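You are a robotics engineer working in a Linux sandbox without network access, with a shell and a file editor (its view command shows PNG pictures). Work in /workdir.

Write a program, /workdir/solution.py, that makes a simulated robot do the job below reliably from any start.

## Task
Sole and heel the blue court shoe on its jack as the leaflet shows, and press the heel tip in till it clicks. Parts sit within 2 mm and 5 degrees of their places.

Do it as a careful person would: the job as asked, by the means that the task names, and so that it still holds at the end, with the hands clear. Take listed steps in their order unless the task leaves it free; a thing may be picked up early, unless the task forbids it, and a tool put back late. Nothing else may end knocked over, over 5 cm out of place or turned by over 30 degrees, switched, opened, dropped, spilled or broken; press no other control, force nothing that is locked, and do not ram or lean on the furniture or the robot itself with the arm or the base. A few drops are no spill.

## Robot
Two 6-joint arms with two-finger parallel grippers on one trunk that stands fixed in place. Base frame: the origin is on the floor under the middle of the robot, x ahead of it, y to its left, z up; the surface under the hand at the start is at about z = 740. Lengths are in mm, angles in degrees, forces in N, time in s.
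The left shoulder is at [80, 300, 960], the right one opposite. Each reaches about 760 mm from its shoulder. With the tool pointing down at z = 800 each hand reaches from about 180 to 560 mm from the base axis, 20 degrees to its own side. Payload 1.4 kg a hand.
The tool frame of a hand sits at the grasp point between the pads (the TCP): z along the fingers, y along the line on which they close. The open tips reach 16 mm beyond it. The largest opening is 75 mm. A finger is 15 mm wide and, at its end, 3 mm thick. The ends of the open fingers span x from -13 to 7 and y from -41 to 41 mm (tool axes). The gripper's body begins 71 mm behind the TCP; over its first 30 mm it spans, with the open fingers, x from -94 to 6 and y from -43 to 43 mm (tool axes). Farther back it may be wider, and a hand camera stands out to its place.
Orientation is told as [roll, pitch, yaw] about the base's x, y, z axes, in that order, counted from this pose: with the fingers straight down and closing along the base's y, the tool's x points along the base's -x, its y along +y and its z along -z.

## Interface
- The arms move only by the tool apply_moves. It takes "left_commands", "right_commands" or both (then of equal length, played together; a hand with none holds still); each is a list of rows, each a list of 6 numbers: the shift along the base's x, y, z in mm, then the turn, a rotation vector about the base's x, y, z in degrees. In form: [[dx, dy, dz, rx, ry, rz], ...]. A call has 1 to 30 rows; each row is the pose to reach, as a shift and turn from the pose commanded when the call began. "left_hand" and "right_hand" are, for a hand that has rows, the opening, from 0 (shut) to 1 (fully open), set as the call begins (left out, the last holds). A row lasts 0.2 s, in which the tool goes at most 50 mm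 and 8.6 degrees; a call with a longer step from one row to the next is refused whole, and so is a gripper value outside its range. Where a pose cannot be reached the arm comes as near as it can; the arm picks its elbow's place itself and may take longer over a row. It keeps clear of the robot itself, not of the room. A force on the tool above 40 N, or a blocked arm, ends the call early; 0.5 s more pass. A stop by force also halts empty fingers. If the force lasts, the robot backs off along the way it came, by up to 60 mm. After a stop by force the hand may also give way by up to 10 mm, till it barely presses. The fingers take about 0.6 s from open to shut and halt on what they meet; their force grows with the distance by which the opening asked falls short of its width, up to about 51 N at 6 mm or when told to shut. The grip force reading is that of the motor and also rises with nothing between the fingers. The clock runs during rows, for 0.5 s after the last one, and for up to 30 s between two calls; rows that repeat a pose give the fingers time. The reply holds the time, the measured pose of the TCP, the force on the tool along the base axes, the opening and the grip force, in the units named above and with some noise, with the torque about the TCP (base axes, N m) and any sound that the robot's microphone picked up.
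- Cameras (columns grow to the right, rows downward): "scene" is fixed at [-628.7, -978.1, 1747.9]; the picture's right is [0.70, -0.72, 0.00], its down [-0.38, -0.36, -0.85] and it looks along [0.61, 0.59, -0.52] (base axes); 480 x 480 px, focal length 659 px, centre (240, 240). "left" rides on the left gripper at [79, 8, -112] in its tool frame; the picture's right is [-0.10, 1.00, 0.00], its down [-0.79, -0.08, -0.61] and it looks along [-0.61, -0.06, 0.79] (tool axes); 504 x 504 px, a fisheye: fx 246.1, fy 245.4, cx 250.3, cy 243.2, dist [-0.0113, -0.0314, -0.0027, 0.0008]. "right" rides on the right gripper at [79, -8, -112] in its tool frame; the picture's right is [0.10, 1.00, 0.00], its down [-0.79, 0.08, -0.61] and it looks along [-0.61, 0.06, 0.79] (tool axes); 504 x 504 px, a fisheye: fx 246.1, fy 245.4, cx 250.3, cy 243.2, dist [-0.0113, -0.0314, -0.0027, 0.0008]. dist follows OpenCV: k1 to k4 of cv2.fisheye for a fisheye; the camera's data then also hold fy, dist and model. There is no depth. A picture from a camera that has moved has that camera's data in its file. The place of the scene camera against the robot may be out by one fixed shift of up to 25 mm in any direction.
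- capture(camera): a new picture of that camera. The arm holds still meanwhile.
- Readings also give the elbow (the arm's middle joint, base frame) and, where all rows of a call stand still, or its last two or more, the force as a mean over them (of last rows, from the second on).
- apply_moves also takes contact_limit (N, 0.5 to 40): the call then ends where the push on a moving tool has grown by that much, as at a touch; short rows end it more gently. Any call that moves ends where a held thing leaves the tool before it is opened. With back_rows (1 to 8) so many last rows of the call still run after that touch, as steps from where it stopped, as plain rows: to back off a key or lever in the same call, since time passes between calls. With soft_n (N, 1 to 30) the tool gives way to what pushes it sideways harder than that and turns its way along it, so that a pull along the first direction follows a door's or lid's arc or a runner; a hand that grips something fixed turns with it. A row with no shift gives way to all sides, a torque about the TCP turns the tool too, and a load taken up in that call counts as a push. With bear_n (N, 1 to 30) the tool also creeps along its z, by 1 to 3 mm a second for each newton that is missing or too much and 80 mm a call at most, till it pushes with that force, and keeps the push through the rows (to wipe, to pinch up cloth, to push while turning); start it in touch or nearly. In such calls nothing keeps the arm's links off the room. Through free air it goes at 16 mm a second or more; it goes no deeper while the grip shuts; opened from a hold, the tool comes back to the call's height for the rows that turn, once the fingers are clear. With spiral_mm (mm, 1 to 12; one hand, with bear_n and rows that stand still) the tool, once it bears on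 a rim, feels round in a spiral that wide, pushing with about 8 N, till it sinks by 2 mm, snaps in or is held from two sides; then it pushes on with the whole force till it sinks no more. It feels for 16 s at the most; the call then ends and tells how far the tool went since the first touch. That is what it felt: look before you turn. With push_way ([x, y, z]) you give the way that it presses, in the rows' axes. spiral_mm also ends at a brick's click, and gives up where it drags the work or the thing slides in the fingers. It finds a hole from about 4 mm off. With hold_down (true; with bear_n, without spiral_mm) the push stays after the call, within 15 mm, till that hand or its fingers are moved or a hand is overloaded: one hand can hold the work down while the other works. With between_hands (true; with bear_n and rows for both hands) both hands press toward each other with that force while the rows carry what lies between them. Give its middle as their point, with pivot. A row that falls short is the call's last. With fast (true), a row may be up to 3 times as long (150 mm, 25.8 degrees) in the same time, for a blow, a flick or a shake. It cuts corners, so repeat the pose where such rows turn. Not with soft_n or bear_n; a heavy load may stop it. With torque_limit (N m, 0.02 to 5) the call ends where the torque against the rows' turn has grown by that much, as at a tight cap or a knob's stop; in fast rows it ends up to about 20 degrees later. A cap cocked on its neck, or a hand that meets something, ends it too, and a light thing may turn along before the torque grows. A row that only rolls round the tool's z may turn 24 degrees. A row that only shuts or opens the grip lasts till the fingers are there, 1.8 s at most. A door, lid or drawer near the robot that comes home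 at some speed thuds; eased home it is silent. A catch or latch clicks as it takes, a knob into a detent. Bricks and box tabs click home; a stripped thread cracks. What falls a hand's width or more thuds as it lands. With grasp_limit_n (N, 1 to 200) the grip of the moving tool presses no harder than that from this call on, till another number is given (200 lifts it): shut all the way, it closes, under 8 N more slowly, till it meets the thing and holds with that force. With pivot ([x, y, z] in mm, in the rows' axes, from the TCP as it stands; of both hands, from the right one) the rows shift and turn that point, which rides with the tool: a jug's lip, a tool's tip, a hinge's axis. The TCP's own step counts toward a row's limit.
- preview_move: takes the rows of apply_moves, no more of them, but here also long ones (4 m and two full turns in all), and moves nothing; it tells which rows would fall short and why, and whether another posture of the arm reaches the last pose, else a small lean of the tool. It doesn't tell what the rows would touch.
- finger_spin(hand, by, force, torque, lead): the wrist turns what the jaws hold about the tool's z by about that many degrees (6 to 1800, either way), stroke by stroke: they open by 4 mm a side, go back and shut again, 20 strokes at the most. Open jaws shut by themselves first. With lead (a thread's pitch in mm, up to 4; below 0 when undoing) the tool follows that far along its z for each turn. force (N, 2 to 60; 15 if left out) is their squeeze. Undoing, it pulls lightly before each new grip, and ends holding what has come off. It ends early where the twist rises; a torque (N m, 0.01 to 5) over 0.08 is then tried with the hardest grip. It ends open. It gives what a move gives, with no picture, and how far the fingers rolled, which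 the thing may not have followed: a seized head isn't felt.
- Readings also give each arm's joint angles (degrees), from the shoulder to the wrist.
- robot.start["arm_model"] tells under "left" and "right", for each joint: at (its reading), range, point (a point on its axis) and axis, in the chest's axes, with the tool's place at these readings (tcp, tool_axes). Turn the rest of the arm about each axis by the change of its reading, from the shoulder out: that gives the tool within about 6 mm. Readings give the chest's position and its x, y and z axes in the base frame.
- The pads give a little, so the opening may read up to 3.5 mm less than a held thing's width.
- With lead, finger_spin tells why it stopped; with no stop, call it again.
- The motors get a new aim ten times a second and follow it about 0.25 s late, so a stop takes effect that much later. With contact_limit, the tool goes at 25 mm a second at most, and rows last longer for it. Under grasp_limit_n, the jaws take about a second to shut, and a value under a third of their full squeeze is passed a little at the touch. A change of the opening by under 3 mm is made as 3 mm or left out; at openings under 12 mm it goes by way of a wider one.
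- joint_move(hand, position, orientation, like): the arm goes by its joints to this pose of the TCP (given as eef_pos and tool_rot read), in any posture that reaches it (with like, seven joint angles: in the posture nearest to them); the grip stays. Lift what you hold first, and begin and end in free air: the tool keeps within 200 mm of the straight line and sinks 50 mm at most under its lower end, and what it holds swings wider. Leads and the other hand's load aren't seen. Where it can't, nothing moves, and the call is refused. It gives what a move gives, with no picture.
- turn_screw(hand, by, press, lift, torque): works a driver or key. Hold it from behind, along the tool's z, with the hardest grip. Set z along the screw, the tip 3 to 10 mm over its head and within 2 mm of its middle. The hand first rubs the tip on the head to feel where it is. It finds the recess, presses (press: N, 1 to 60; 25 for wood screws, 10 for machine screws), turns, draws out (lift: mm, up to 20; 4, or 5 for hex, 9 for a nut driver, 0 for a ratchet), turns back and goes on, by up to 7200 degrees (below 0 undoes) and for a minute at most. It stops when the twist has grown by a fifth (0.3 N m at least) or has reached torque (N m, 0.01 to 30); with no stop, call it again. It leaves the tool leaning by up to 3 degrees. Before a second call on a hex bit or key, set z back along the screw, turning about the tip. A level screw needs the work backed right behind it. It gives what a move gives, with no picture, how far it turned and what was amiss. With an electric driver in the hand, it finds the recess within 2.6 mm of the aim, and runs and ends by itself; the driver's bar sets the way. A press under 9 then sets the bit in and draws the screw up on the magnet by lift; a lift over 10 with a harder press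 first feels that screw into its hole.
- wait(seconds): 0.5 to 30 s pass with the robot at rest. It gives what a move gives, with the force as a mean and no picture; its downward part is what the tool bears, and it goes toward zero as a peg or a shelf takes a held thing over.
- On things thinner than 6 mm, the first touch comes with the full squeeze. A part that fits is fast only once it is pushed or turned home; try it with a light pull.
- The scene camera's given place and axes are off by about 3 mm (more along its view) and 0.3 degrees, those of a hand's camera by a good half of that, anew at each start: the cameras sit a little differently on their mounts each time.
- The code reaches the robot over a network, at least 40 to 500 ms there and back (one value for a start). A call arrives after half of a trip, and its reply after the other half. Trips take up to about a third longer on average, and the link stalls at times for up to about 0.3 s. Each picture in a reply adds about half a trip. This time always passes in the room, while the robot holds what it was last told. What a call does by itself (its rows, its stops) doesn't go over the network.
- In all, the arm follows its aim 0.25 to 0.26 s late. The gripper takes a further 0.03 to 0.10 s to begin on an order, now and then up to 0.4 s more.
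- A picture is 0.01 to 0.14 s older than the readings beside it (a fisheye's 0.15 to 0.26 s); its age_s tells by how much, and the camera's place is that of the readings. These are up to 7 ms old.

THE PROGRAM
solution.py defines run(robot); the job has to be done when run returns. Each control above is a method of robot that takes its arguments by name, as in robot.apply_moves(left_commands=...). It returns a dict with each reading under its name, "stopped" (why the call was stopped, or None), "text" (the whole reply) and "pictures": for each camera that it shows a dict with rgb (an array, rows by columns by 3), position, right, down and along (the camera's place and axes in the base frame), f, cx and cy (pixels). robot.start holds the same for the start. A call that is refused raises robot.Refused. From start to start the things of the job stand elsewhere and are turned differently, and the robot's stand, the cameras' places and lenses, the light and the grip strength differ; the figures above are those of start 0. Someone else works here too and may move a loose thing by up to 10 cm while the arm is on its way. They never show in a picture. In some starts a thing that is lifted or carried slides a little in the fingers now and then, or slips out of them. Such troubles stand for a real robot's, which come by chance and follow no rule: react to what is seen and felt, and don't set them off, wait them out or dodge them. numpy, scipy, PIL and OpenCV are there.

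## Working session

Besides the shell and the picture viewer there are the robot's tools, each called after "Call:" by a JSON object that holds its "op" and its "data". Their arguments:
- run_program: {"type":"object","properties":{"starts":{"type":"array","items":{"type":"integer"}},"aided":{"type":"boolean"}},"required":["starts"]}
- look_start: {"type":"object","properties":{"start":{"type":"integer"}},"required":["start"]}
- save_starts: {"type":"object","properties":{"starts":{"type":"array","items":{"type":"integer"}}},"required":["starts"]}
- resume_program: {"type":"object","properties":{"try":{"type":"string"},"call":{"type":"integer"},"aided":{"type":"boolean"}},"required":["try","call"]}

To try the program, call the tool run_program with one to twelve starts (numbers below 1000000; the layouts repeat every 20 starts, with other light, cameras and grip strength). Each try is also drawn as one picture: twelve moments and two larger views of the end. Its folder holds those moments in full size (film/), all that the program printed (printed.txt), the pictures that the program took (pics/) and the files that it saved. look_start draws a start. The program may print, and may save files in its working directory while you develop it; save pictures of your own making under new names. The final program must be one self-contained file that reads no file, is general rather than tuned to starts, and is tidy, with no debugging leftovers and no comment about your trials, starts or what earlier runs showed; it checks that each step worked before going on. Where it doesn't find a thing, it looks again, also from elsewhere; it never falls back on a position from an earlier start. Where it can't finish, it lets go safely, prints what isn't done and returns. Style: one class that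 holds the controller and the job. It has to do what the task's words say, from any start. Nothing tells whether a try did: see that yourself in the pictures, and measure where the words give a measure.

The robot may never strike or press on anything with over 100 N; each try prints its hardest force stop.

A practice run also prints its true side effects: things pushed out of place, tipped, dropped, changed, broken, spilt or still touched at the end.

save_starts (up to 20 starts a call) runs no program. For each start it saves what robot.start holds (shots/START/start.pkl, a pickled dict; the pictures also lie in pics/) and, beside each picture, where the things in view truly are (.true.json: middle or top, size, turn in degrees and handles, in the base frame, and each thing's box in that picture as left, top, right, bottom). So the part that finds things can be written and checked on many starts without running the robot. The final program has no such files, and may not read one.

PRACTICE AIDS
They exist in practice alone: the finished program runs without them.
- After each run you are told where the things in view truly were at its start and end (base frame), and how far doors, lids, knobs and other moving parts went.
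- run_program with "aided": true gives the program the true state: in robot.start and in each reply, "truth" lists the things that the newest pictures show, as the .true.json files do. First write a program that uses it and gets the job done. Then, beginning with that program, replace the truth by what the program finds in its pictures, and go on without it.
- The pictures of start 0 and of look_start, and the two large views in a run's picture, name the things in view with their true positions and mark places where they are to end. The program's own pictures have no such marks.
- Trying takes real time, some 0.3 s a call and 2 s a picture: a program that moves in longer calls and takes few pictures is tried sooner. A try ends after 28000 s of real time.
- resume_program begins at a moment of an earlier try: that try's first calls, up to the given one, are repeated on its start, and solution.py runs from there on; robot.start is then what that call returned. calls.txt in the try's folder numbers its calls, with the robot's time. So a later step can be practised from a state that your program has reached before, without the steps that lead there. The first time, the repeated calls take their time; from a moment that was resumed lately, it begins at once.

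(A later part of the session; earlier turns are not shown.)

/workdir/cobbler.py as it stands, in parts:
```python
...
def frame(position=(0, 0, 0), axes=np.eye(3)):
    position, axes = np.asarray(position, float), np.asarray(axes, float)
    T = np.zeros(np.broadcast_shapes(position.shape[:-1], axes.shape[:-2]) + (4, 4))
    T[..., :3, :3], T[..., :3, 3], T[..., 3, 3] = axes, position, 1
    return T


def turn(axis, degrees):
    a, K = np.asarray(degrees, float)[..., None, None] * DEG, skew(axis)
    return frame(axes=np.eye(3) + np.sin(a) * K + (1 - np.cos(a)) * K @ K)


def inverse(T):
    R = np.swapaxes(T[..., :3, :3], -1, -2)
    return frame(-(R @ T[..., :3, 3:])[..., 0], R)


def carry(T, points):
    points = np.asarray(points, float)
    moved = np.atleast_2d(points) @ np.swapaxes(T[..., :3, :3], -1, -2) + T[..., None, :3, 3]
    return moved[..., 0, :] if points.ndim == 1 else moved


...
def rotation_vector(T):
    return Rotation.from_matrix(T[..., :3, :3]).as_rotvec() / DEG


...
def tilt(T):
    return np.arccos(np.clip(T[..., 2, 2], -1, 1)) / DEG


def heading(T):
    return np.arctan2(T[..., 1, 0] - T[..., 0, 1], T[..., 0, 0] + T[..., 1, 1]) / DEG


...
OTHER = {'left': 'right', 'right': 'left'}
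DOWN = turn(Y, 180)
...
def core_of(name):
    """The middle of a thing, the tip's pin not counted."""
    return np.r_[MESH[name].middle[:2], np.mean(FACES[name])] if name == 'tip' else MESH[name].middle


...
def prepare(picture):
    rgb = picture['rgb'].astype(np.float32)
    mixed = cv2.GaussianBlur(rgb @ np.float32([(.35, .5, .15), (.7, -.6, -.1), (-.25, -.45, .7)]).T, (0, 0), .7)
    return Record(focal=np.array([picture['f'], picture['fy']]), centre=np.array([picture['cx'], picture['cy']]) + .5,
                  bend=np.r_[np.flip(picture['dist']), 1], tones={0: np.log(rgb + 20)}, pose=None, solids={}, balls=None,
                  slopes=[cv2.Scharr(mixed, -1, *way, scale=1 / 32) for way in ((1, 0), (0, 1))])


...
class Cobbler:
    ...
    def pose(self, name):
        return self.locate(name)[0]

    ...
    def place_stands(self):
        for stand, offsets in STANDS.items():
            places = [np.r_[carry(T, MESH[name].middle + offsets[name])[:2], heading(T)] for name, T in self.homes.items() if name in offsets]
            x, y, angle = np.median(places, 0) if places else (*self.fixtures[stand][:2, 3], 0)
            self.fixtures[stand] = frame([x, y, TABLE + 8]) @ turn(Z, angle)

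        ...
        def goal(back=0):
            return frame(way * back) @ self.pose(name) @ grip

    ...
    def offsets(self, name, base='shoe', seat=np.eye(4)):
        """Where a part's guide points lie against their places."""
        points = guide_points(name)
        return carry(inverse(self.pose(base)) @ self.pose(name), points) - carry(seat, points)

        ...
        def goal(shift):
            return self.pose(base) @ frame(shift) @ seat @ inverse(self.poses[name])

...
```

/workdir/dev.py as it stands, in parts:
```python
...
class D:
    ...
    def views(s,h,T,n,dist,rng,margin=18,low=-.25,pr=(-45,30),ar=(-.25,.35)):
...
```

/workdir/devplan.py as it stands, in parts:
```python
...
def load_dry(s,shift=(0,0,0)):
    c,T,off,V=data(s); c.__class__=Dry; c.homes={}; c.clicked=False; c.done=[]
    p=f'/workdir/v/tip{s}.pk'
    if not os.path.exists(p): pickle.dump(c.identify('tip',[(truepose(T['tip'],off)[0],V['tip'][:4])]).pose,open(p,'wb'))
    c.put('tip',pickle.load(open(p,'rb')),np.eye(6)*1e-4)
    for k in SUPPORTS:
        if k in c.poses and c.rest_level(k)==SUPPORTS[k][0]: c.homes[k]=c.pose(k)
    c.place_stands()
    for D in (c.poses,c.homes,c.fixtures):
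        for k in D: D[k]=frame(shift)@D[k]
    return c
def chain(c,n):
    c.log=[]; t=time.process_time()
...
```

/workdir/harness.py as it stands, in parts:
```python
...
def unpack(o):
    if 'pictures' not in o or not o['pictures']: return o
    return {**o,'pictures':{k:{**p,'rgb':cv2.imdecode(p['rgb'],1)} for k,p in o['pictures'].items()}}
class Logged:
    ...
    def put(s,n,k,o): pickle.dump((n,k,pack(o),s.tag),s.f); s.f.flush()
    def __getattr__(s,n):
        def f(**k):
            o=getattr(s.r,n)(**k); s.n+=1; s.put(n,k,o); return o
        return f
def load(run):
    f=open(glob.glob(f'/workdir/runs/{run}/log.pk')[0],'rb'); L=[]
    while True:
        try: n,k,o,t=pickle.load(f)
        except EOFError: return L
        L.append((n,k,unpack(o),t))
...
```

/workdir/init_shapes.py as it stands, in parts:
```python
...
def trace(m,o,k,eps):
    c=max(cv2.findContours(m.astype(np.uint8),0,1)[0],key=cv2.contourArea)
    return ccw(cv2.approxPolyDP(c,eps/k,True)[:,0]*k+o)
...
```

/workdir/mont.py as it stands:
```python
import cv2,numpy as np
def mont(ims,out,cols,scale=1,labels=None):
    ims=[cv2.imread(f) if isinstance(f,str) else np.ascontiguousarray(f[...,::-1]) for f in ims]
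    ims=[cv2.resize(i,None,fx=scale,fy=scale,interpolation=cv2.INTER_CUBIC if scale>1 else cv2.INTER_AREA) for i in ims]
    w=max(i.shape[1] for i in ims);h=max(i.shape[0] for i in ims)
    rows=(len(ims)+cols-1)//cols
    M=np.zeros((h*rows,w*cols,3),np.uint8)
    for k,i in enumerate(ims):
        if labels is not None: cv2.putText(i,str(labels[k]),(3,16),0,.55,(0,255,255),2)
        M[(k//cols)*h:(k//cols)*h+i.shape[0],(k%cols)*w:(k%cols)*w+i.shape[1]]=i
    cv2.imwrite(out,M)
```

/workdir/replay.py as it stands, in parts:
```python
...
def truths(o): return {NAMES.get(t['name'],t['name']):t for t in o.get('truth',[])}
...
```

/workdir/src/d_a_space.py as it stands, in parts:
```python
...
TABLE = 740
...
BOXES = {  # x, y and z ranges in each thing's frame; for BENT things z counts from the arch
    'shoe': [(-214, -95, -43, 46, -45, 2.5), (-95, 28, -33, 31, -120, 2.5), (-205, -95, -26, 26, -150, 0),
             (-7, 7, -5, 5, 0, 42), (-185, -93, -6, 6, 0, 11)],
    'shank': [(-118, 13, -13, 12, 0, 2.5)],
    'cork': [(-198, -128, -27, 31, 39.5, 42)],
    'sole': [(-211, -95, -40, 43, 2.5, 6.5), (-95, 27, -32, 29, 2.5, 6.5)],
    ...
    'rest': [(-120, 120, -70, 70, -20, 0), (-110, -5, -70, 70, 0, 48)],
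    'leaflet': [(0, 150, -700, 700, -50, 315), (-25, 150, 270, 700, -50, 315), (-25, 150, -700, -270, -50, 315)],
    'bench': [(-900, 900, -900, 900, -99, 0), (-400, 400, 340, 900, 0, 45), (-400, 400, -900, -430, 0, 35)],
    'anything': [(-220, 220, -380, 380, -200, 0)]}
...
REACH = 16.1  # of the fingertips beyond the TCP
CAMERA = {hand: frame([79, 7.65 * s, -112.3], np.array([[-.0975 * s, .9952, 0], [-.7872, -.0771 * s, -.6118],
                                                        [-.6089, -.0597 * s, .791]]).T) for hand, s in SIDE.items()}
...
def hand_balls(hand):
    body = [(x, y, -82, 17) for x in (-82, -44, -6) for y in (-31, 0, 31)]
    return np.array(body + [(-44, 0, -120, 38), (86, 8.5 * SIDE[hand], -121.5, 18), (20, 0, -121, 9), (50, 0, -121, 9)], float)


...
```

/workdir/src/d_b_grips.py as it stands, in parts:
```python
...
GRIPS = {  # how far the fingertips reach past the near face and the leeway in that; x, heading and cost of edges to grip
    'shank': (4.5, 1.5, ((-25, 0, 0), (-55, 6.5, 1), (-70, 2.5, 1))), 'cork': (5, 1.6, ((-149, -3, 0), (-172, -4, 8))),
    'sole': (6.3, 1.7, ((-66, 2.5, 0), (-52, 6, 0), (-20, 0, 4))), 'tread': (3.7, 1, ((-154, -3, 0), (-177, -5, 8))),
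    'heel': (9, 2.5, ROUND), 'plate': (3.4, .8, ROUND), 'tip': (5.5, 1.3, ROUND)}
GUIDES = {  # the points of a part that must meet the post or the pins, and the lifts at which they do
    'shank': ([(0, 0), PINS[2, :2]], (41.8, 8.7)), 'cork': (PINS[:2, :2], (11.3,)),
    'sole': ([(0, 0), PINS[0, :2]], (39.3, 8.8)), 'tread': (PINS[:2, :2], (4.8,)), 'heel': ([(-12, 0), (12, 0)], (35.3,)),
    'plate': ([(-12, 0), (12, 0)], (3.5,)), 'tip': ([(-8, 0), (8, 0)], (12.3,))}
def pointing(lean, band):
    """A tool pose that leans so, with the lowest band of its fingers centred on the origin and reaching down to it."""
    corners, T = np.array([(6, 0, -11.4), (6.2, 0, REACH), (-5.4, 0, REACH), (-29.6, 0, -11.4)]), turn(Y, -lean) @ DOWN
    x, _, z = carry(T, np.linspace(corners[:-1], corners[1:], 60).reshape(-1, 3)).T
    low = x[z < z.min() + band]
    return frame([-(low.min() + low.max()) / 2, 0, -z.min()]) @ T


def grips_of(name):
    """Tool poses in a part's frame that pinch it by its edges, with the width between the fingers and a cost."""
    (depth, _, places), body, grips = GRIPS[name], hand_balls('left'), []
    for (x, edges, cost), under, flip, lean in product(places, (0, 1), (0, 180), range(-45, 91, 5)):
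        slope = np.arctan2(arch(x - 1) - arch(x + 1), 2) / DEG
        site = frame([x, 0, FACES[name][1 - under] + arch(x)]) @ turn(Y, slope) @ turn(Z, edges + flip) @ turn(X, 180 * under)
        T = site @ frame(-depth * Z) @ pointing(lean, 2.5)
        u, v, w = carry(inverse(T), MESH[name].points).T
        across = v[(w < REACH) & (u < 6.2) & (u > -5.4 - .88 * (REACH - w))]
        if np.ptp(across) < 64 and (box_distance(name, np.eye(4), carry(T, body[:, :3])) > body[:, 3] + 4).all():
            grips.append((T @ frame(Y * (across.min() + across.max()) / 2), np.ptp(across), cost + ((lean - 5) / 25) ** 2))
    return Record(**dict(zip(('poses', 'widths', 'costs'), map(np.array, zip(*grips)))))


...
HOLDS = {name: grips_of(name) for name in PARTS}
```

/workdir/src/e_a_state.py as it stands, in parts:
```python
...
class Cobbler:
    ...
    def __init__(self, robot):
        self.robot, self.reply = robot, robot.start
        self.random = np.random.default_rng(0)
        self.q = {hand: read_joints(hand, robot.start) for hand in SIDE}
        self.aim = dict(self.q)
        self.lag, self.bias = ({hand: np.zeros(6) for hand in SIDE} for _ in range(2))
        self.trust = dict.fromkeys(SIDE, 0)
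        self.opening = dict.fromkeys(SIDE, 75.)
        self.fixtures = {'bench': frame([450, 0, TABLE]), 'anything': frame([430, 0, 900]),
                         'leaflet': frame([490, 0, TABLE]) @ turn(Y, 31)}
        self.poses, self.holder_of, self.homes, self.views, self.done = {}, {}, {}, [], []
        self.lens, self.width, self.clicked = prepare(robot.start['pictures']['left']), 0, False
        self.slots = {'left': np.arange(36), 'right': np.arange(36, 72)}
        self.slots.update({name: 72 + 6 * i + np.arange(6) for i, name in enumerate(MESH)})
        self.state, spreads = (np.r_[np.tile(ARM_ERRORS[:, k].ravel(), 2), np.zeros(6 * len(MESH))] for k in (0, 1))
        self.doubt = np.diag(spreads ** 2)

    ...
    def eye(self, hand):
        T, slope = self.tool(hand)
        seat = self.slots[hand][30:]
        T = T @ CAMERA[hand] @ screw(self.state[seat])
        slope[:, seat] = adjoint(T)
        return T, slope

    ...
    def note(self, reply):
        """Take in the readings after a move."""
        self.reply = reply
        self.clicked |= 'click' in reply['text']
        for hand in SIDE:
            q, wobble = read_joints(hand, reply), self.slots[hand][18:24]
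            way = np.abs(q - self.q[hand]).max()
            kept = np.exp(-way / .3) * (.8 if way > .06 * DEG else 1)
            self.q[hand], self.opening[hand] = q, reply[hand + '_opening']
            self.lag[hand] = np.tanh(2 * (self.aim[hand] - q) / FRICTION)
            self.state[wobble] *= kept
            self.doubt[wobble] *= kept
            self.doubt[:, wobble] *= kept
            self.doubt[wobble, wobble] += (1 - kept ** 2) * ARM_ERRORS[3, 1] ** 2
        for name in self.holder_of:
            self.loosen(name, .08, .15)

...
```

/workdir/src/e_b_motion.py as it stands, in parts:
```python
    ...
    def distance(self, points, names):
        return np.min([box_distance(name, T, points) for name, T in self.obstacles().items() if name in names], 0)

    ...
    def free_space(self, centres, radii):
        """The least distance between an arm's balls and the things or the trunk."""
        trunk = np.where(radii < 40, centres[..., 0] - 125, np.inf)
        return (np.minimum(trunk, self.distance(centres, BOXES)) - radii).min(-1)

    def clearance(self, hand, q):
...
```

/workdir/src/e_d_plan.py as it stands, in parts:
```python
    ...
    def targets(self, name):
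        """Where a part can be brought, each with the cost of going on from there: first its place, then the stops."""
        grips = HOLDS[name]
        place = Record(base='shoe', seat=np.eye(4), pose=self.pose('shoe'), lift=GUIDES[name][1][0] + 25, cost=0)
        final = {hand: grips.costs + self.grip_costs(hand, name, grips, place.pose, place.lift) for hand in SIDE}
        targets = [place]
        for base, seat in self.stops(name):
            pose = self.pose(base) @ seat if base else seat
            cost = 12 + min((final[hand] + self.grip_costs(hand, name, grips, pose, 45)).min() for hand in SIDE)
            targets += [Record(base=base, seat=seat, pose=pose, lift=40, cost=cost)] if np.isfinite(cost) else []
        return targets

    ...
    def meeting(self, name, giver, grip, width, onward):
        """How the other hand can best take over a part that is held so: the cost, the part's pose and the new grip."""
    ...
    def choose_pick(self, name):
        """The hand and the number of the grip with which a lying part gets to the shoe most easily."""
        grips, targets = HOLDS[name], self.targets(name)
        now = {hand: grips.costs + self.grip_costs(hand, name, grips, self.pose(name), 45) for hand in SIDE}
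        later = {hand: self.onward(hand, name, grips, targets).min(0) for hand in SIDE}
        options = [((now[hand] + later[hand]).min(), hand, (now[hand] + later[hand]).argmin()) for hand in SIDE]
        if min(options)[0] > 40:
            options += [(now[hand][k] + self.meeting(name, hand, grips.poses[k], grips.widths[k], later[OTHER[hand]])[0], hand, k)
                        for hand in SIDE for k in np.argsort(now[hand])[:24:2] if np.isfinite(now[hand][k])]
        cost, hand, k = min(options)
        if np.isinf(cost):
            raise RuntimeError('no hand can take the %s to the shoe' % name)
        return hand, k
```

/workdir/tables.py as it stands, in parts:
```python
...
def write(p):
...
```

View /workdir/v/a.png

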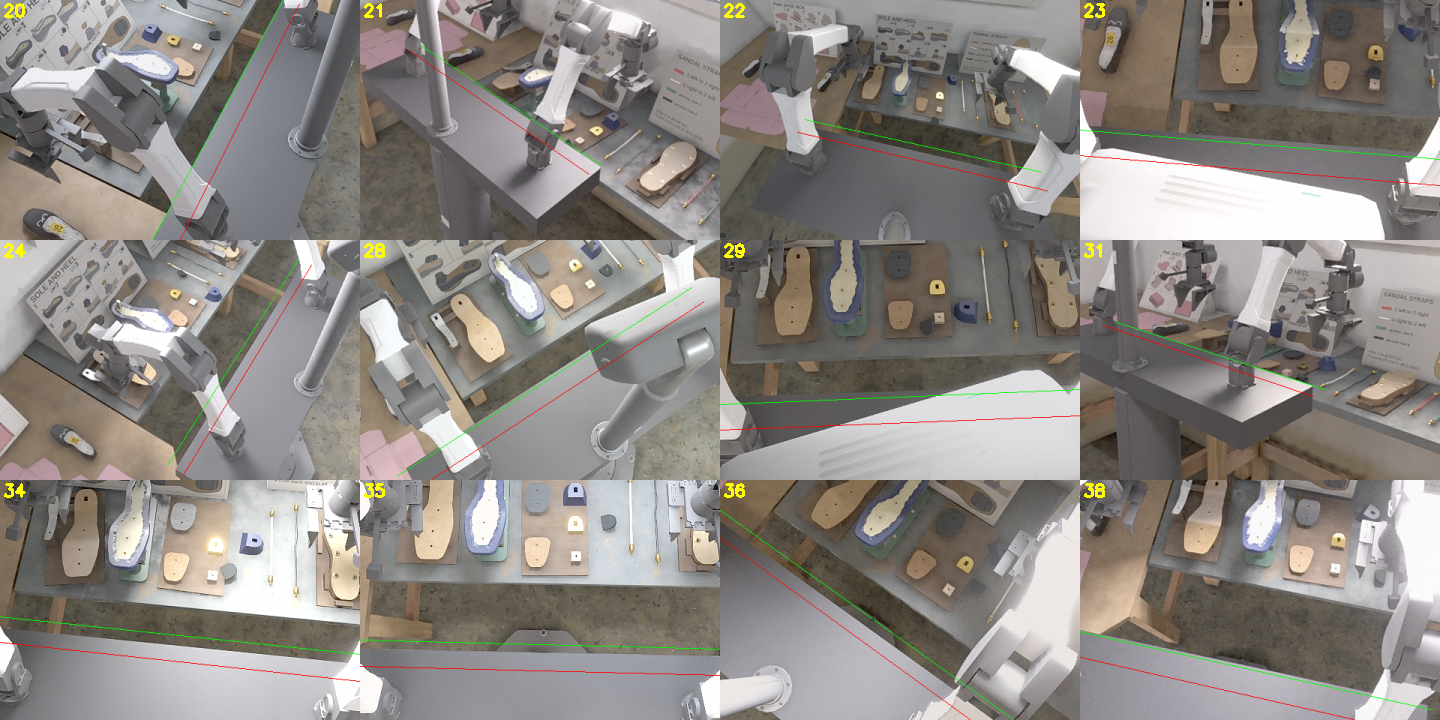

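```bash
cd /workdir; python3 - <<'E'
import re
def sub(p,a,b):
    s=open(p).read(); assert s.count(a)==1,(p,a,s.count(a)); open(p,'w').write(s.replace(a,b))
p='src/d_a_space.py'
sub(p,"""    'leaflet': [(0, 150, -700, 700, -50, 315), (-25, 150, 270, 700, -50, 315), (-25, 150, -700, -270, -50, 315)],
""","""    'leaflet': [(0, 150, -700, 700, -50, 315)],
    'trunk': [(-200, 180, -480, 480, 790, 856), (-200, 125, -480, 480, 0, 1020)],
""")
sub(p,"""    return np.array(body + [(-44, 0, -120, 38), (86, 8.5 * SIDE[hand], -121.5, 18), (20, 0, -121, 9), (50, 0, -121, 9)], float)
""","""    camera = [(*corner, 1) for corner in carry(CAMERA[hand], list(product((-10, 10), (-10, 10), (-21, -1))))]
    return np.array(body + camera + [(-44, 0, -120, 38), (86, 8.5 * SIDE[hand], -121.5, 11), (20, 0, -121, 9), (50, 0, -121, 9)])
""")
p='src/d_b_grips.py'
sub(p,"(-70, 2.5, 1))),","(-70, 2.5, 1), (-90, -3.4, 3))),")
sub(p,"((-66, 2.5, 0), (-52, 6, 0), (-20, 0, 4))","((-73, 1, 1), (-64, 2.5, 0), (-52, 6, 0), (-20, 0, 4))")
sub(p,"""    corners, T = np.array([(6, 0, -11.4), (6.2, 0, REACH), (-5.4, 0, REACH), (-29.6, 0, -11.4)]), turn(Y, -lean) @ DOWN
    x, _, z = carry(T, np.linspace(corners[:-1], corners[1:], 60).reshape(-1, 3)).T
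    low = x[z < z.min() + band]
    return frame([-(low.min() + low.max()) / 2, 0, -z.min()]) @ T
""","""    corners, usual = np.array([(6, 0, -11.4), (6.2, 0, REACH), (-5.4, 0, REACH), (-29.6, 0, -11.4)]), np.clip(lean, -45, 90)
    T = turn(Y, -usual) @ DOWN
    x, _, z = carry(T, np.linspace(corners[:-1], corners[1:], 60).reshape(-1, 3)).T
    low = x[z < z.min() + band]
    return turn(Y, usual - lean) @ frame([-(low.min() + low.max()) / 2, 0, -z.min()]) @ T
""")
sub(p,"""    for (x, edges, cost), under, flip, lean in product(places, (0, 1), (0, 180), range(-45, 91, 5)):
""","""    leans = np.r_[-85:-45:10, -45:20:5, 20:65:2.5, 65:91:5, 100:131:10]
    for (x, edges, cost), under, flip, lean in product(places, (0, 1), (0, 180), leans):
""")
p='src/e_a_state.py'
sub(p,"""        self.fixtures = {'bench': frame([450, 0, TABLE]), 'anything': frame([430, 0, 900]),
""","""        self.fixtures = {'bench': frame([450, 0, TABLE]), 'anything': frame([430, 0, 900]), 'trunk': np.eye(4),
""")
p='src/e_b_motion.py'
sub(p,'''        """The least distance between an arm's balls and the things or the trunk."""
        trunk = np.where(radii < 40, centres[..., 0] - 125, np.inf)
        return (np.minimum(trunk, self.distance(centres, BOXES)) - radii).min(-1)
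''','''        """The least distance between an arm's balls and the things."""
        return (self.distance(centres, BOXES) - radii).min(-1)
''')
p='src/e_d_plan.py'
sub(p,"lift=GUIDES[name][1][0] + 25, cost=0","lift=GUIDES[name][1][0] + 15, cost=0")
sub(p,"""            options += [(now[hand][k] + self.meeting(name, hand, grips.poses[k], grips.widths[k], later[OTHER[hand]])[0], hand, k)
                        for hand in SIDE for k in np.argsort(now[hand])[:24:2] if np.isfinite(now[hand][k])]
""","""            for hand in SIDE:
                order = np.argsort(now[hand])[:np.isfinite(now[hand]).sum()]
                for k in [order[n * (n + 1) // 2] for n in range(11) if n * (n + 1) // 2 < len(order)]:
                    cost = self.meeting(name, hand, grips.poses[k], grips.widths[k], later[OTHER[hand]])[0]
                    options.append((now[hand][k] + min(cost, 150), hand, k))
""")
sub(p,"no hand can take the %s to the shoe","no hand can take the %s")
sub('devplan.py',"    c.place_stands()\n","    c.place_stands()\n")
sub('devplan.py',"        for k in D: D[k]=frame(shift)@D[k]\n","        for k in D: D[k]=frame(shift)@D[k]\n    c.fixtures['trunk']=np.eye(4)\n")
E
python3 build.py; time python3 -c "import cobbler; print({k:len(v.poses) for k,v in cobbler.HOLDS.items()})"; (python3 devplan.py 20 21 22 23 24 28 > /tmp/p1.txt & python3 devplan.py 29 31 34 35 36 38 > /tmp/p2.txt; wait); cat /tmp/p1.txt /tmp/p2.txt
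```

```text
{'shank': 644, 'cork': 360, 'sole': 492, 'tread': 360, 'heel': 360, 'plate': 360, 'tip': 360}
0 [418. -30.] shank: l x-23 lean28 | cork: r x-149 lean5 | sole: r x-62 lean20 | tread: r x-154 lean5 | heel: r x-5 lean25 | plate: r x-5 lean23 | tip: r x-1 lean170X,meet@[409.  26. 972.],l x-5 lean35
1 [377. -33.] shank: l x-23 lean20 | cork: r x-149 lean5 | sole: r x-62 lean13 | tread: r x-154 lean5 | heel: r x-6 lean15 | plate: r x-6 lean15 | tip: r x6 lean75,FAIL
2 [471.  73.] shank: l x-23 lean23 | cork: l x-149 lean5 | sole: l x-62 lean18 | tread: r x-152 lean25 | heel: r x-1 lean10X,down[ -36. -197.],l x-5 lean38 | plate: l x-5 lean33 | tip: r x-1 lean35X,holder,l x-5 lean30
3 [418. -68.] shank: r x-67 lean28 | cork: r x-150 lean0 | sole: r x-62 lean13 | tread: r x-154 lean5 | heel: r x-5 lean20 | plate: r x-5 lean20 | tip: r x-5 lean20
4 [535.  76.] shank: l x-67 lean30 | cork: l x-147 lean23 | sole: l x-62 lean30 | tread: r x-152 lean38 | heel: r x-1 lean20X,down[ -97. -119.],l x-5 lean40 | plate: r x-6 lean15,down[ -97. -119.],l x-5 lean40 | tip: r x-7 lean5,holder,l x-5 lean40
8 [439. -35.] shank: l x-23 lean30 | cork: r x-149 lean5 | sole: l x-62 lean28 | tread: r x-154 lean5 | heel: r x-5 lean28 | plate: r x-5 lean25 | tip: r x-1 lean170X,meet@[ 361.   94. 1012.],l x-5 lean43
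9 [432. 121.] shank: l x-25 lean10 | cork: l x-149 lean5 | sole: l x-62 lean10 | tread: l x-152 lean20 | heel: l x-1 lean35X | plate: l x-5 lean20 | tip: l x-1 lean30X
11 [481.  16.] shank: l x-23 lean30 | cork: r x-148 lean15 | sole: l x-62 lean28 | tread: r x-153 lean15 | heel: r x-5 lean43 | plate: r x-5 lean40 | tip: r x-1 lean63X
14 [422. 125.] shank: l x-25 lean10 | cork: l x-149 lean5 | sole: l x-62 lean5 | tread: l x-153 lean15 | heel: l x-5 lean35 | plate: l x-6 lean15 | tip: l x-6 lean15
15 [491. 114.] shank: l x-23 lean23 | cork: l x-149 lean10 | sole: l x-62 lean18 | tread: l x-152 lean25 | heel: l x-5 lean40 | plate: l x-5 lean28 | tip: r x-7 lean5,holder,l x-5 lean28
16 [418.  16.] shank: l x-23 lean20 | cork: r x-149 lean10 | sole: l x-62 lean15 | tread: r x-154 lean10 | heel: r x-5 lean33 | plate: r x-5 lean30 | tip: r x-9 lean25,holder,l x-5 lean25
18 [525. -25.] shank: l x-67 lean40 | cork: r x-148 lean15 | sole: l x-71 lean40 | tread: r x-152 lean23 | heel: r x-1 lean23X,down[ -25. -185.],r x-5 lean45 | plate: r x-5 lean43 | tip: r x-8 lean15,holder,r x-5 lean45
real	0m1.447s
user	0m1.556s
sys	0m0.060s
```

```bash
cd /workdir; cat > tracing.py <<'E'
"""dev only: a Cobbler that logs what it does to trace.txt and pickles estimates"""
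from replay import *
import traceback
def f(a,d=1): return '['+' '.join(('%.'+str(d)+'f')%x for x in np.ravel(a))+']'
def where(k,T): return '%s t%.0f h%.0f'%(f(carry(T,core_of(k)),0),tilt(T),heading(T))
class Traced(Cobbler):
    def __init__(s,r):
        super().__init__(r); s.opened(); s.cur=None; s.tr={}
    def opened(s): s.out=open('trace.txt','w'); s.est=open('est.pk','wb'); s.t0=time.time()
    def say(s,*a): print(s.robot.n,*a,file=s.out,flush=True)
    def __getstate__(s): return {k:v for k,v in vars(s).items() if k not in('robot','out','est','lens','views')}
    def checkpoint(s): pickle.dump(s.__getstate__(),open(f'state{s.robot.n}.pk','wb'))
    def status(s):
        k=s.cur
        if k not in s.poses: return ''
        if k in s.holder_of:
            T=inverse(s.grip)@inverse(s.poses[k]) if hasattr(s,'grip') else np.eye(4); o='in %s %s'%(f(carry(T,13*Z)-13*Z),f(rotation_vector(T),0))
        else: o='at '+where(k,s.pose(k))
        if np.abs(s.offsets(k)[:,:2]).max()<25: o+=' off %s r%s'%(f(s.offsets(k)),f(rotation_vector(inverse(s.pose('shoe'))@s.pose(k))))
        return o
    def observe(s,view,hand,name,loose=False):
        v=super().observe(view,hand,name,loose)
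        if (v.points>12 and (not v.good or name in('shoe',s.cur))) or loose: s.fits.append('%s%s %.2f/%d'%(name[:3],'' if v.good else '!',v.quality,v.points))
        return v
    def look(s,hand,loose=None):
        t=time.process_time(); s.fits=[]; r=super().look(hand,loose); tr=truths(s.robot.last).get(s.cur)
        s.say(' look',hand[0],' '.join(s.fits),'|',s.status(),'| T %s t%.0f h%.0f'%(f(tr['centre']),tr.get('tilt',0),tr['yaw']%360-180) if tr else '')
        v=s.views[-1]; pickle.dump((s.robot.n,hand,v.pose,{k:s.pose(k) for k in [*s.poses,*SIDE]},v.balls,dict(s.opening),dict(s.q),dict(s.lag),s.state.copy(),s.cur),s.est); s.est.flush()
        return r
    def note(s,o):
        super().note(o); x=[l for l in o['text'].split('\n') if not l.startswith(('clock','left','right','chest'))]
        if o['stopped'] or x: s.say('  REPLY',o['stopped'],x)
    def glide(s,hand,goal,way=Z):
        super().glide(hand,goal,way); s.say('  glide',hand[0],f(s.pose(hand)[:3,3]-goal[:3,3]))
    def slide(s,hand,goal,step=6):
        a=s.pose(hand); super().slide(hand,goal,step); s.say('  slide',hand[0],f(goal[:3,3]-a[:3,3]),'miss',f(s.pose(hand)[:3,3]-goal[:3,3]),'F',f(s.reply[hand+'_wrist_force'],0))
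    def try_travel(s,hand,goal,opening=None):
        t=time.process_time(); r=super().try_travel(hand,goal,opening); s.say(' travel',hand[0],f(goal[:3,3],0),'miss '+f(s.pose(hand)[:3,3]-goal[:3,3],0) if r else 'NO WAY','%.1fs'%(time.process_time()-t)); return r
    def set_fingers(s,hand,o):
        super().set_fingers(hand,o); s.say(' fingers',hand[0],'%.1f ->'%o,s.opening[hand],s.reply[hand+'_finger_force'])
    def identify(s,name,spots,square=False,hints=()):
        t=time.process_time(); r=super().identify(name,spots,square,hints); s.say(' identify',name,r and 'score %.2f/%d at %s'%(r.score,r.points,where(name,r.pose)),'%.1fs'%(time.process_time()-t)); return r
    def pick(s,name,hand,grip,width):
        s.grip=grip; s.say('PICK',name,hand,'way',f(grip[:3,2],2),'close',f(grip[:3,1],2),'at',f(carry(grip,13*Z),0),'width %.1f'%width); return super().pick(name,hand,grip,width)
    def fit(s,name,base,seat): s.say('FIT',name,base); return super().fit(name,base,seat)
    def send(s,hand,aims,opening=None):
        r=super().send(hand,aims,opening)
        if getattr(s,'pressing',0): s.say('   push',f(s.pose(hand)[:3,3]),'F',f(s.reply[hand+'_wrist_force'],0),s.opening[hand])
        return r
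    def press(s,hand):
        s.say('PRESS',hand); s.pressing=1
        try: return super().press(hand)
        finally: s.pressing=0
    def advance(s,name):
        s.checkpoint(); s.say('ADVANCE',name)
        try: return super().advance(name)
        except (RuntimeError,s.robot.Refused) as e: s.say('MISHAP',e); raise
    def mount(s,name): s.cur=name; s.checkpoint(); s.say('MOUNT',name,'clock',s.reply['clock'],'real %.0f'%(time.time()-s.t0)); return super().mount(name)
def announce(n):
    def g(s,*a,**k):
        s.say(n.upper(),*[x for x in a if isinstance(x,str)]); return getattr(Cobbler,n)(s,*a,**k)
    setattr(Traced,n,g)
for n in ('set_down','put_aside','press_tip','find','confirm','find_in_hand','retreat','clear_hands','release','thread'): announce(n)
def guarded(c,job):
    try: job()
    except Exception: t=traceback.format_exc(); c.say(t); print(t[-300:])
    c.say('END clock',c.reply['clock'],'real %.0f'%(time.time()-c.t0))
def resumed(robot,run,n):
    c=Traced.__new__(Traced); c.__dict__.update(pickle.load(open(f'/workdir/runs/{run}/state{n}.pk','rb'))); c.robot=Logged(robot); c.robot.n=n
    c.opened(); c.views=[]; c.lens=prepare(unpack(pickle.load(open(f'/workdir/runs/{run}/log.pk','rb'))[2])['pictures']['left']) if 0 else prepare(pickle.load(open('/workdir/shots/0/start.pkl','rb'))['pictures']['left']); return c
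E
python3 - <<'E'
s=open('/workdir/harness.py').read()
s=s.replace("o=getattr(s.r,n)(**k); s.n+=1; s.put(n,k,o); return o","o=s.last=getattr(s.r,n)(**k); s.n+=1; s.put(n,k,o); return o")
open('/workdir/harness.py','w').write(s)
E
cat > solution.py <<'E'
import sys; sys.path.insert(0,'/workdir')
from tracing import *
def run(robot):
    c=Traced(Logged(robot)); guarded(c,c.work)
E
cp solution.py wrapper.py; df -h /workdir | tail -1; du -sh runs
```

```text
/dev/vda        252G  3.9G   78G   5% /
2.2G	runs
```

Call:
{"op": "run_program", "data": {"starts": [17,0,4], "aided": true}}

```text
start 17: the program ran to its end; ended at 7909 s after 3866 calls; force stops 0; side effects: none; picture: runs/015_start17/film.png
truly, at the start (base frame, mm): steel shank middle [458.0, 230.0, 779.0], turned 173.0 degrees; leather sole middle [409.0, 157.0, 782.0], turned 173.0 degrees; cork filler middle [357.0, -98.0, 759.0], turned -180.0 degrees; rubber tread middle [487.0, -98.0, 760.0], turned -180.0 degrees; block heel middle [499.0, -186.0, 764.0], turned 180.0 degrees; heel plate middle [424.0, -186.0, 759.0], turned 180.0 degrees; heel tip middle [532.0, -268.0, 748.0], turned -42.0 degrees; white strap middle [435.0, -305.0, 744.0]; white strap end middle [347.0, -304.0, 746.0], turned -90.0 degrees; black strap middle [435.0, -364.0, 743.0]; black strap end middle [324.0, -364.0, 746.0], turned -90.0 degrees; sole rest middle [412.0, 182.0, 770.0], turned 173.0 degrees; white strap end middle [523.0, -304.0, 746.0], turned -90.0 degrees; tagged party shoe middle [390.0, 450.0, 760.0], turned -2.0 degrees; black strap end middle [546.0, -364.0, 746.0], turned -90.0 degrees; cork sandal sole middle [435.0, -469.0, 760.0], turned 0.0 degrees
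truly, at the end (base frame, mm): leather sole middle [425.0, 21.0, 869.0], turned -180.0 degrees; rubber tread middle [352.0, 23.0, 892.0], turned 180.0 degrees; block heel middle [516.0, 21.0, 867.0], turned 179.0 degrees; heel plate middle [517.0, 20.0, 884.0], turned 179.0 degrees; heel tip middle [500.0, 290.0, 748.0], turned -16.0 degrees; white strap end middle [347.0, -304.0, 746.0], turned -90.0 degrees; black strap end middle [324.0, -364.0, 746.0], turned -90.0 degrees; white strap middle [435.0, -305.0, 744.0]; black strap middle [435.0, -364.0, 743.0]; sole rest middle [412.0, 182.0, 770.0], turned 173.0 degrees; tagged party shoe middle [390.0, 450.0, 760.0], turned -2.0 degrees; white strap end middle [523.0, -304.0, 746.0], turned -90.0 degrees; parts board middle [428.0, -140.0, 752.0], turned -89.0 degrees; cork sandal sole middle [435.0, -469.0, 760.0], turned 0.0 degrees; black strap end middle [546.0, -364.0, 746.0], turned -90.0 degrees; unsoled court shoe middle [425.0, 21.0, 830.0], turned -180.0 degrees
truly, parts that move: pink shoe box right inner wall turns from 90 (shut) to 0 (open) degrees: 0 at the start, 0 to 0 on the way, 0 at the end; pink shoe box right back ear turns from 90 (shut) to 0 (open) degrees: 0 at the start, 0 to 0 on the way, 0 at the end; pink shoe box right wall top turns from 90 (shut) to 0 (open) degrees: 0 at the start, 0 to 0 on the way, 0 at the end; pink shoe box right lid wing turns from 90 (shut) to 0 (open) degrees: 0 at the start, 0 to 0 on the way, 0 at the end
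Trying again: the tip is not seen where it was.
Trying again: the tip does not go on.
Trying again: the tip does not go on.
Trying again: the tip does not go on.
Trying again: the tip does not go on.
Trying again: the tip does not go on.
Trying again: the tip does not go on.
Trying again: the tip does not go on.
Trying again: the tip does not go on.
Trying again: the tip does not go on.
Trying again: the tip does not go on.
Trying again: the tip does not go on.
While clearing away: the tip had to be laid aside.
Not done: tip.

start 0: the program ran to its end; ended at 885 s after 660 calls; force stops 0; side effects: none; picture: runs/015_start0/film.png
truly, at the start (base frame, mm): steel shank middle [457.0, 172.0, 779.0], turned 178.0 degrees; leather sole middle [415.0, 94.0, 782.0], turned 178.0 degrees; cork filler middle [347.0, -144.0, 759.0], turned -177.0 degrees; rubber tread middle [477.0, -137.0, 760.0], turned -177.0 degrees; block heel middle [493.0, -225.0, 764.0], turned -177.0 degrees; heel plate middle [419.0, -228.0, 759.0], turned -177.0 degrees; heel tip middle [321.0, -311.0, 750.0], turned -155.0 degrees; white strap end middle [347.0, -354.0, 746.0], turned -90.0 degrees; white strap middle [435.0, -355.0, 744.0]; tagged party shoe middle [390.0, 400.0, 760.0], turned -2.0 degrees; parts board middle [417.0, -180.0, 752.0], turned -87.0 degrees; black strap middle [435.0, -414.0, 743.0]; black strap end middle [324.0, -414.0, 746.0], turned -90.0 degrees; white strap end middle [523.0, -354.0, 746.0], turned -90.0 degrees; sole rest middle [416.0, 120.0, 770.0], turned 178.0 degrees; black strap end middle [546.0, -414.0, 746.0], turned -90.0 degrees
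truly, at the end (base frame, mm): leather sole middle [425.0, -29.0, 869.0], turned -180.0 degrees; rubber tread middle [352.0, -28.0, 892.0], turned -180.0 degrees; block heel middle [516.0, -30.0, 867.0], turned -180.0 degrees; heel plate middle [516.0, -30.0, 884.0], turned -180.0 degrees; heel tip middle [516.0, -30.0, 884.0], turned -179.0 degrees; white strap end middle [347.0, -354.0, 746.0], turned -90.0 degrees; tagged party shoe middle [390.0, 400.0, 760.0], turned -2.0 degrees; black strap end middle [324.0, -414.0, 746.0], turned -90.0 degrees; white strap middle [435.0, -355.0, 744.0]; black strap middle [435.0, -414.0, 743.0]; parts board middle [418.0, -180.0, 752.0], turned -87.0 degrees; white strap end middle [523.0, -354.0, 746.0], turned -90.0 degrees; sole rest middle [416.0, 119.0, 770.0], turned 178.0 degrees; pink shoe box right back ear middle [297.0, 499.0, 741.0], turned to 0.0 degrees (shut 90.0, open 0.0); cork sandal sole middle [435.0, -519.0, 760.0], turned 0.0 degrees; black strap end middle [546.0, -414.0, 746.0], turned -90.0 degrees
truly, parts that move: pink shoe box right back ear turns from 90 (shut) to 0 (open) degrees: 0 at the start, 0 to 0 on the way, 0 at the end; pink shoe box right lid wing turns from 90 (shut) to 0 (open) degrees: 0 at the start, 0 to 0 on the way, 0 at the end; pink shoe box right inner wall turns from 90 (shut) to 0 (open) degrees: 0 at the start, 0 to 0 on the way, 0 at the end; pink shoe box right wall top turns from 90 (shut) to 0 (open) degrees: 0 at the start, 0 to 0 on the way, 0 at the end; pink shoe box lid turns from 90 (shut) to 0 (open) degrees: -0 at the start, -0 to -0 on the way, -0 at the end; pink shoe box tuck flap turns from 90 (shut) to 0 (open) degrees: -0 at the start, -0 to -0 on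 the way, -0 at the end; pink shoe box right outer wall turns from 90 (shut) to 0 (open) degrees: 0 at the start, 0 to 0 on the way, 0 at the end
Not done: tip.

start 4: the program ran to its end; ended at 981 s after 715 calls; force stops 0; side effects: none; picture: runs/015_start4/film.png
truly, at the start (base frame, mm): steel shank middle [542.0, 294.0, 779.0], turned -179.0 degrees; leather sole middle [504.0, 215.0, 782.0], turned -179.0 degrees; cork filler middle [454.0, -49.0, 759.0], turned -179.0 degrees; rubber tread middle [584.0, -47.0, 760.0], turned -179.0 degrees; block heel middle [399.0, -215.0, 756.0], turned -2.0 degrees; heel plate middle [523.0, -136.0, 759.0], turned -179.0 degrees; heel tip middle [557.0, -231.0, 748.0], turned -108.0 degrees; black strap end middle [424.0, -314.0, 746.0], turned -90.0 degrees; white strap end middle [447.0, -254.0, 746.0], turned -90.0 degrees; sole rest middle [504.0, 240.0, 770.0], turned -179.0 degrees; black strap middle [535.0, -314.0, 743.0]; white strap middle [535.0, -255.0, 744.0]; cork sandal sole middle [535.0, -419.0, 760.0], turned 0.0 degrees; tagged party shoe middle [490.0, 500.0, 760.0], turned -2.0 degrees; white strap end middle [623.0, -254.0, 746.0], turned -89.0 degrees; unsoled court shoe middle [525.0, 71.0, 830.0], turned -180.0 degrees
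truly, at the end (base frame, mm): leather sole middle [525.0, 71.0, 869.0], turned 180.0 degrees; rubber tread middle [452.0, 73.0, 892.0], turned -180.0 degrees; block heel middle [616.0, 70.0, 867.0], turned 180.0 degrees; heel plate middle [616.0, 70.0, 884.0], turned 180.0 degrees; heel tip middle [616.0, 70.0, 889.0], turned 180.0 degrees; black strap end middle [424.0, -314.0, 746.0], turned -90.0 degrees; white strap end middle [447.0, -254.0, 746.0], turned -91.0 degrees; sole rest middle [504.0, 240.0, 770.0], turned -179.0 degrees; black strap middle [535.0, -314.0, 743.0]; white strap middle [535.0, -255.0, 744.0]; cork sandal sole middle [535.0, -419.0, 760.0], turned 0.0 degrees; pink shoe box right inner wall middle [298.0, 526.0, 741.0], turned to 0.0 degrees (shut 90.0, open 0.0); tagged party shoe middle [490.0, 500.0, 760.0], turned -2.0 degrees; unsoled court shoe middle [525.0, 71.0, 830.0], turned -180.0 degrees; pink shoe box right wall top middle [298.0, 560.0, 741.0], turned to 0.0 degrees (shut 90.0, open 0.0); parts board middle [523.0, -88.0, 752.0], turned -89.0 degrees
truly, parts that move: pink shoe box right inner wall turns from 90 (shut) to 0 (open) degrees: 0 at the start, 0 to 0 on the way, 0 at the end; pink shoe box right wall top turns from 90 (shut) to 0 (open) degrees: 0 at the start, 0 to 0 on the way, 0 at the end; pink shoe box right outer wall turns from 90 (shut) to 0 (open) degrees: 0 at the start, 0 to 0 on the way, 0 at the end; pink shoe box right back ear turns from 90 (shut) to 0 (open) degrees: 0 at the start, 0 to 0 on the way, 0 at the end
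Trying again: the tip is not seen where it was.
Trying again: the tip had to be laid aside.
Not done: tip.
```

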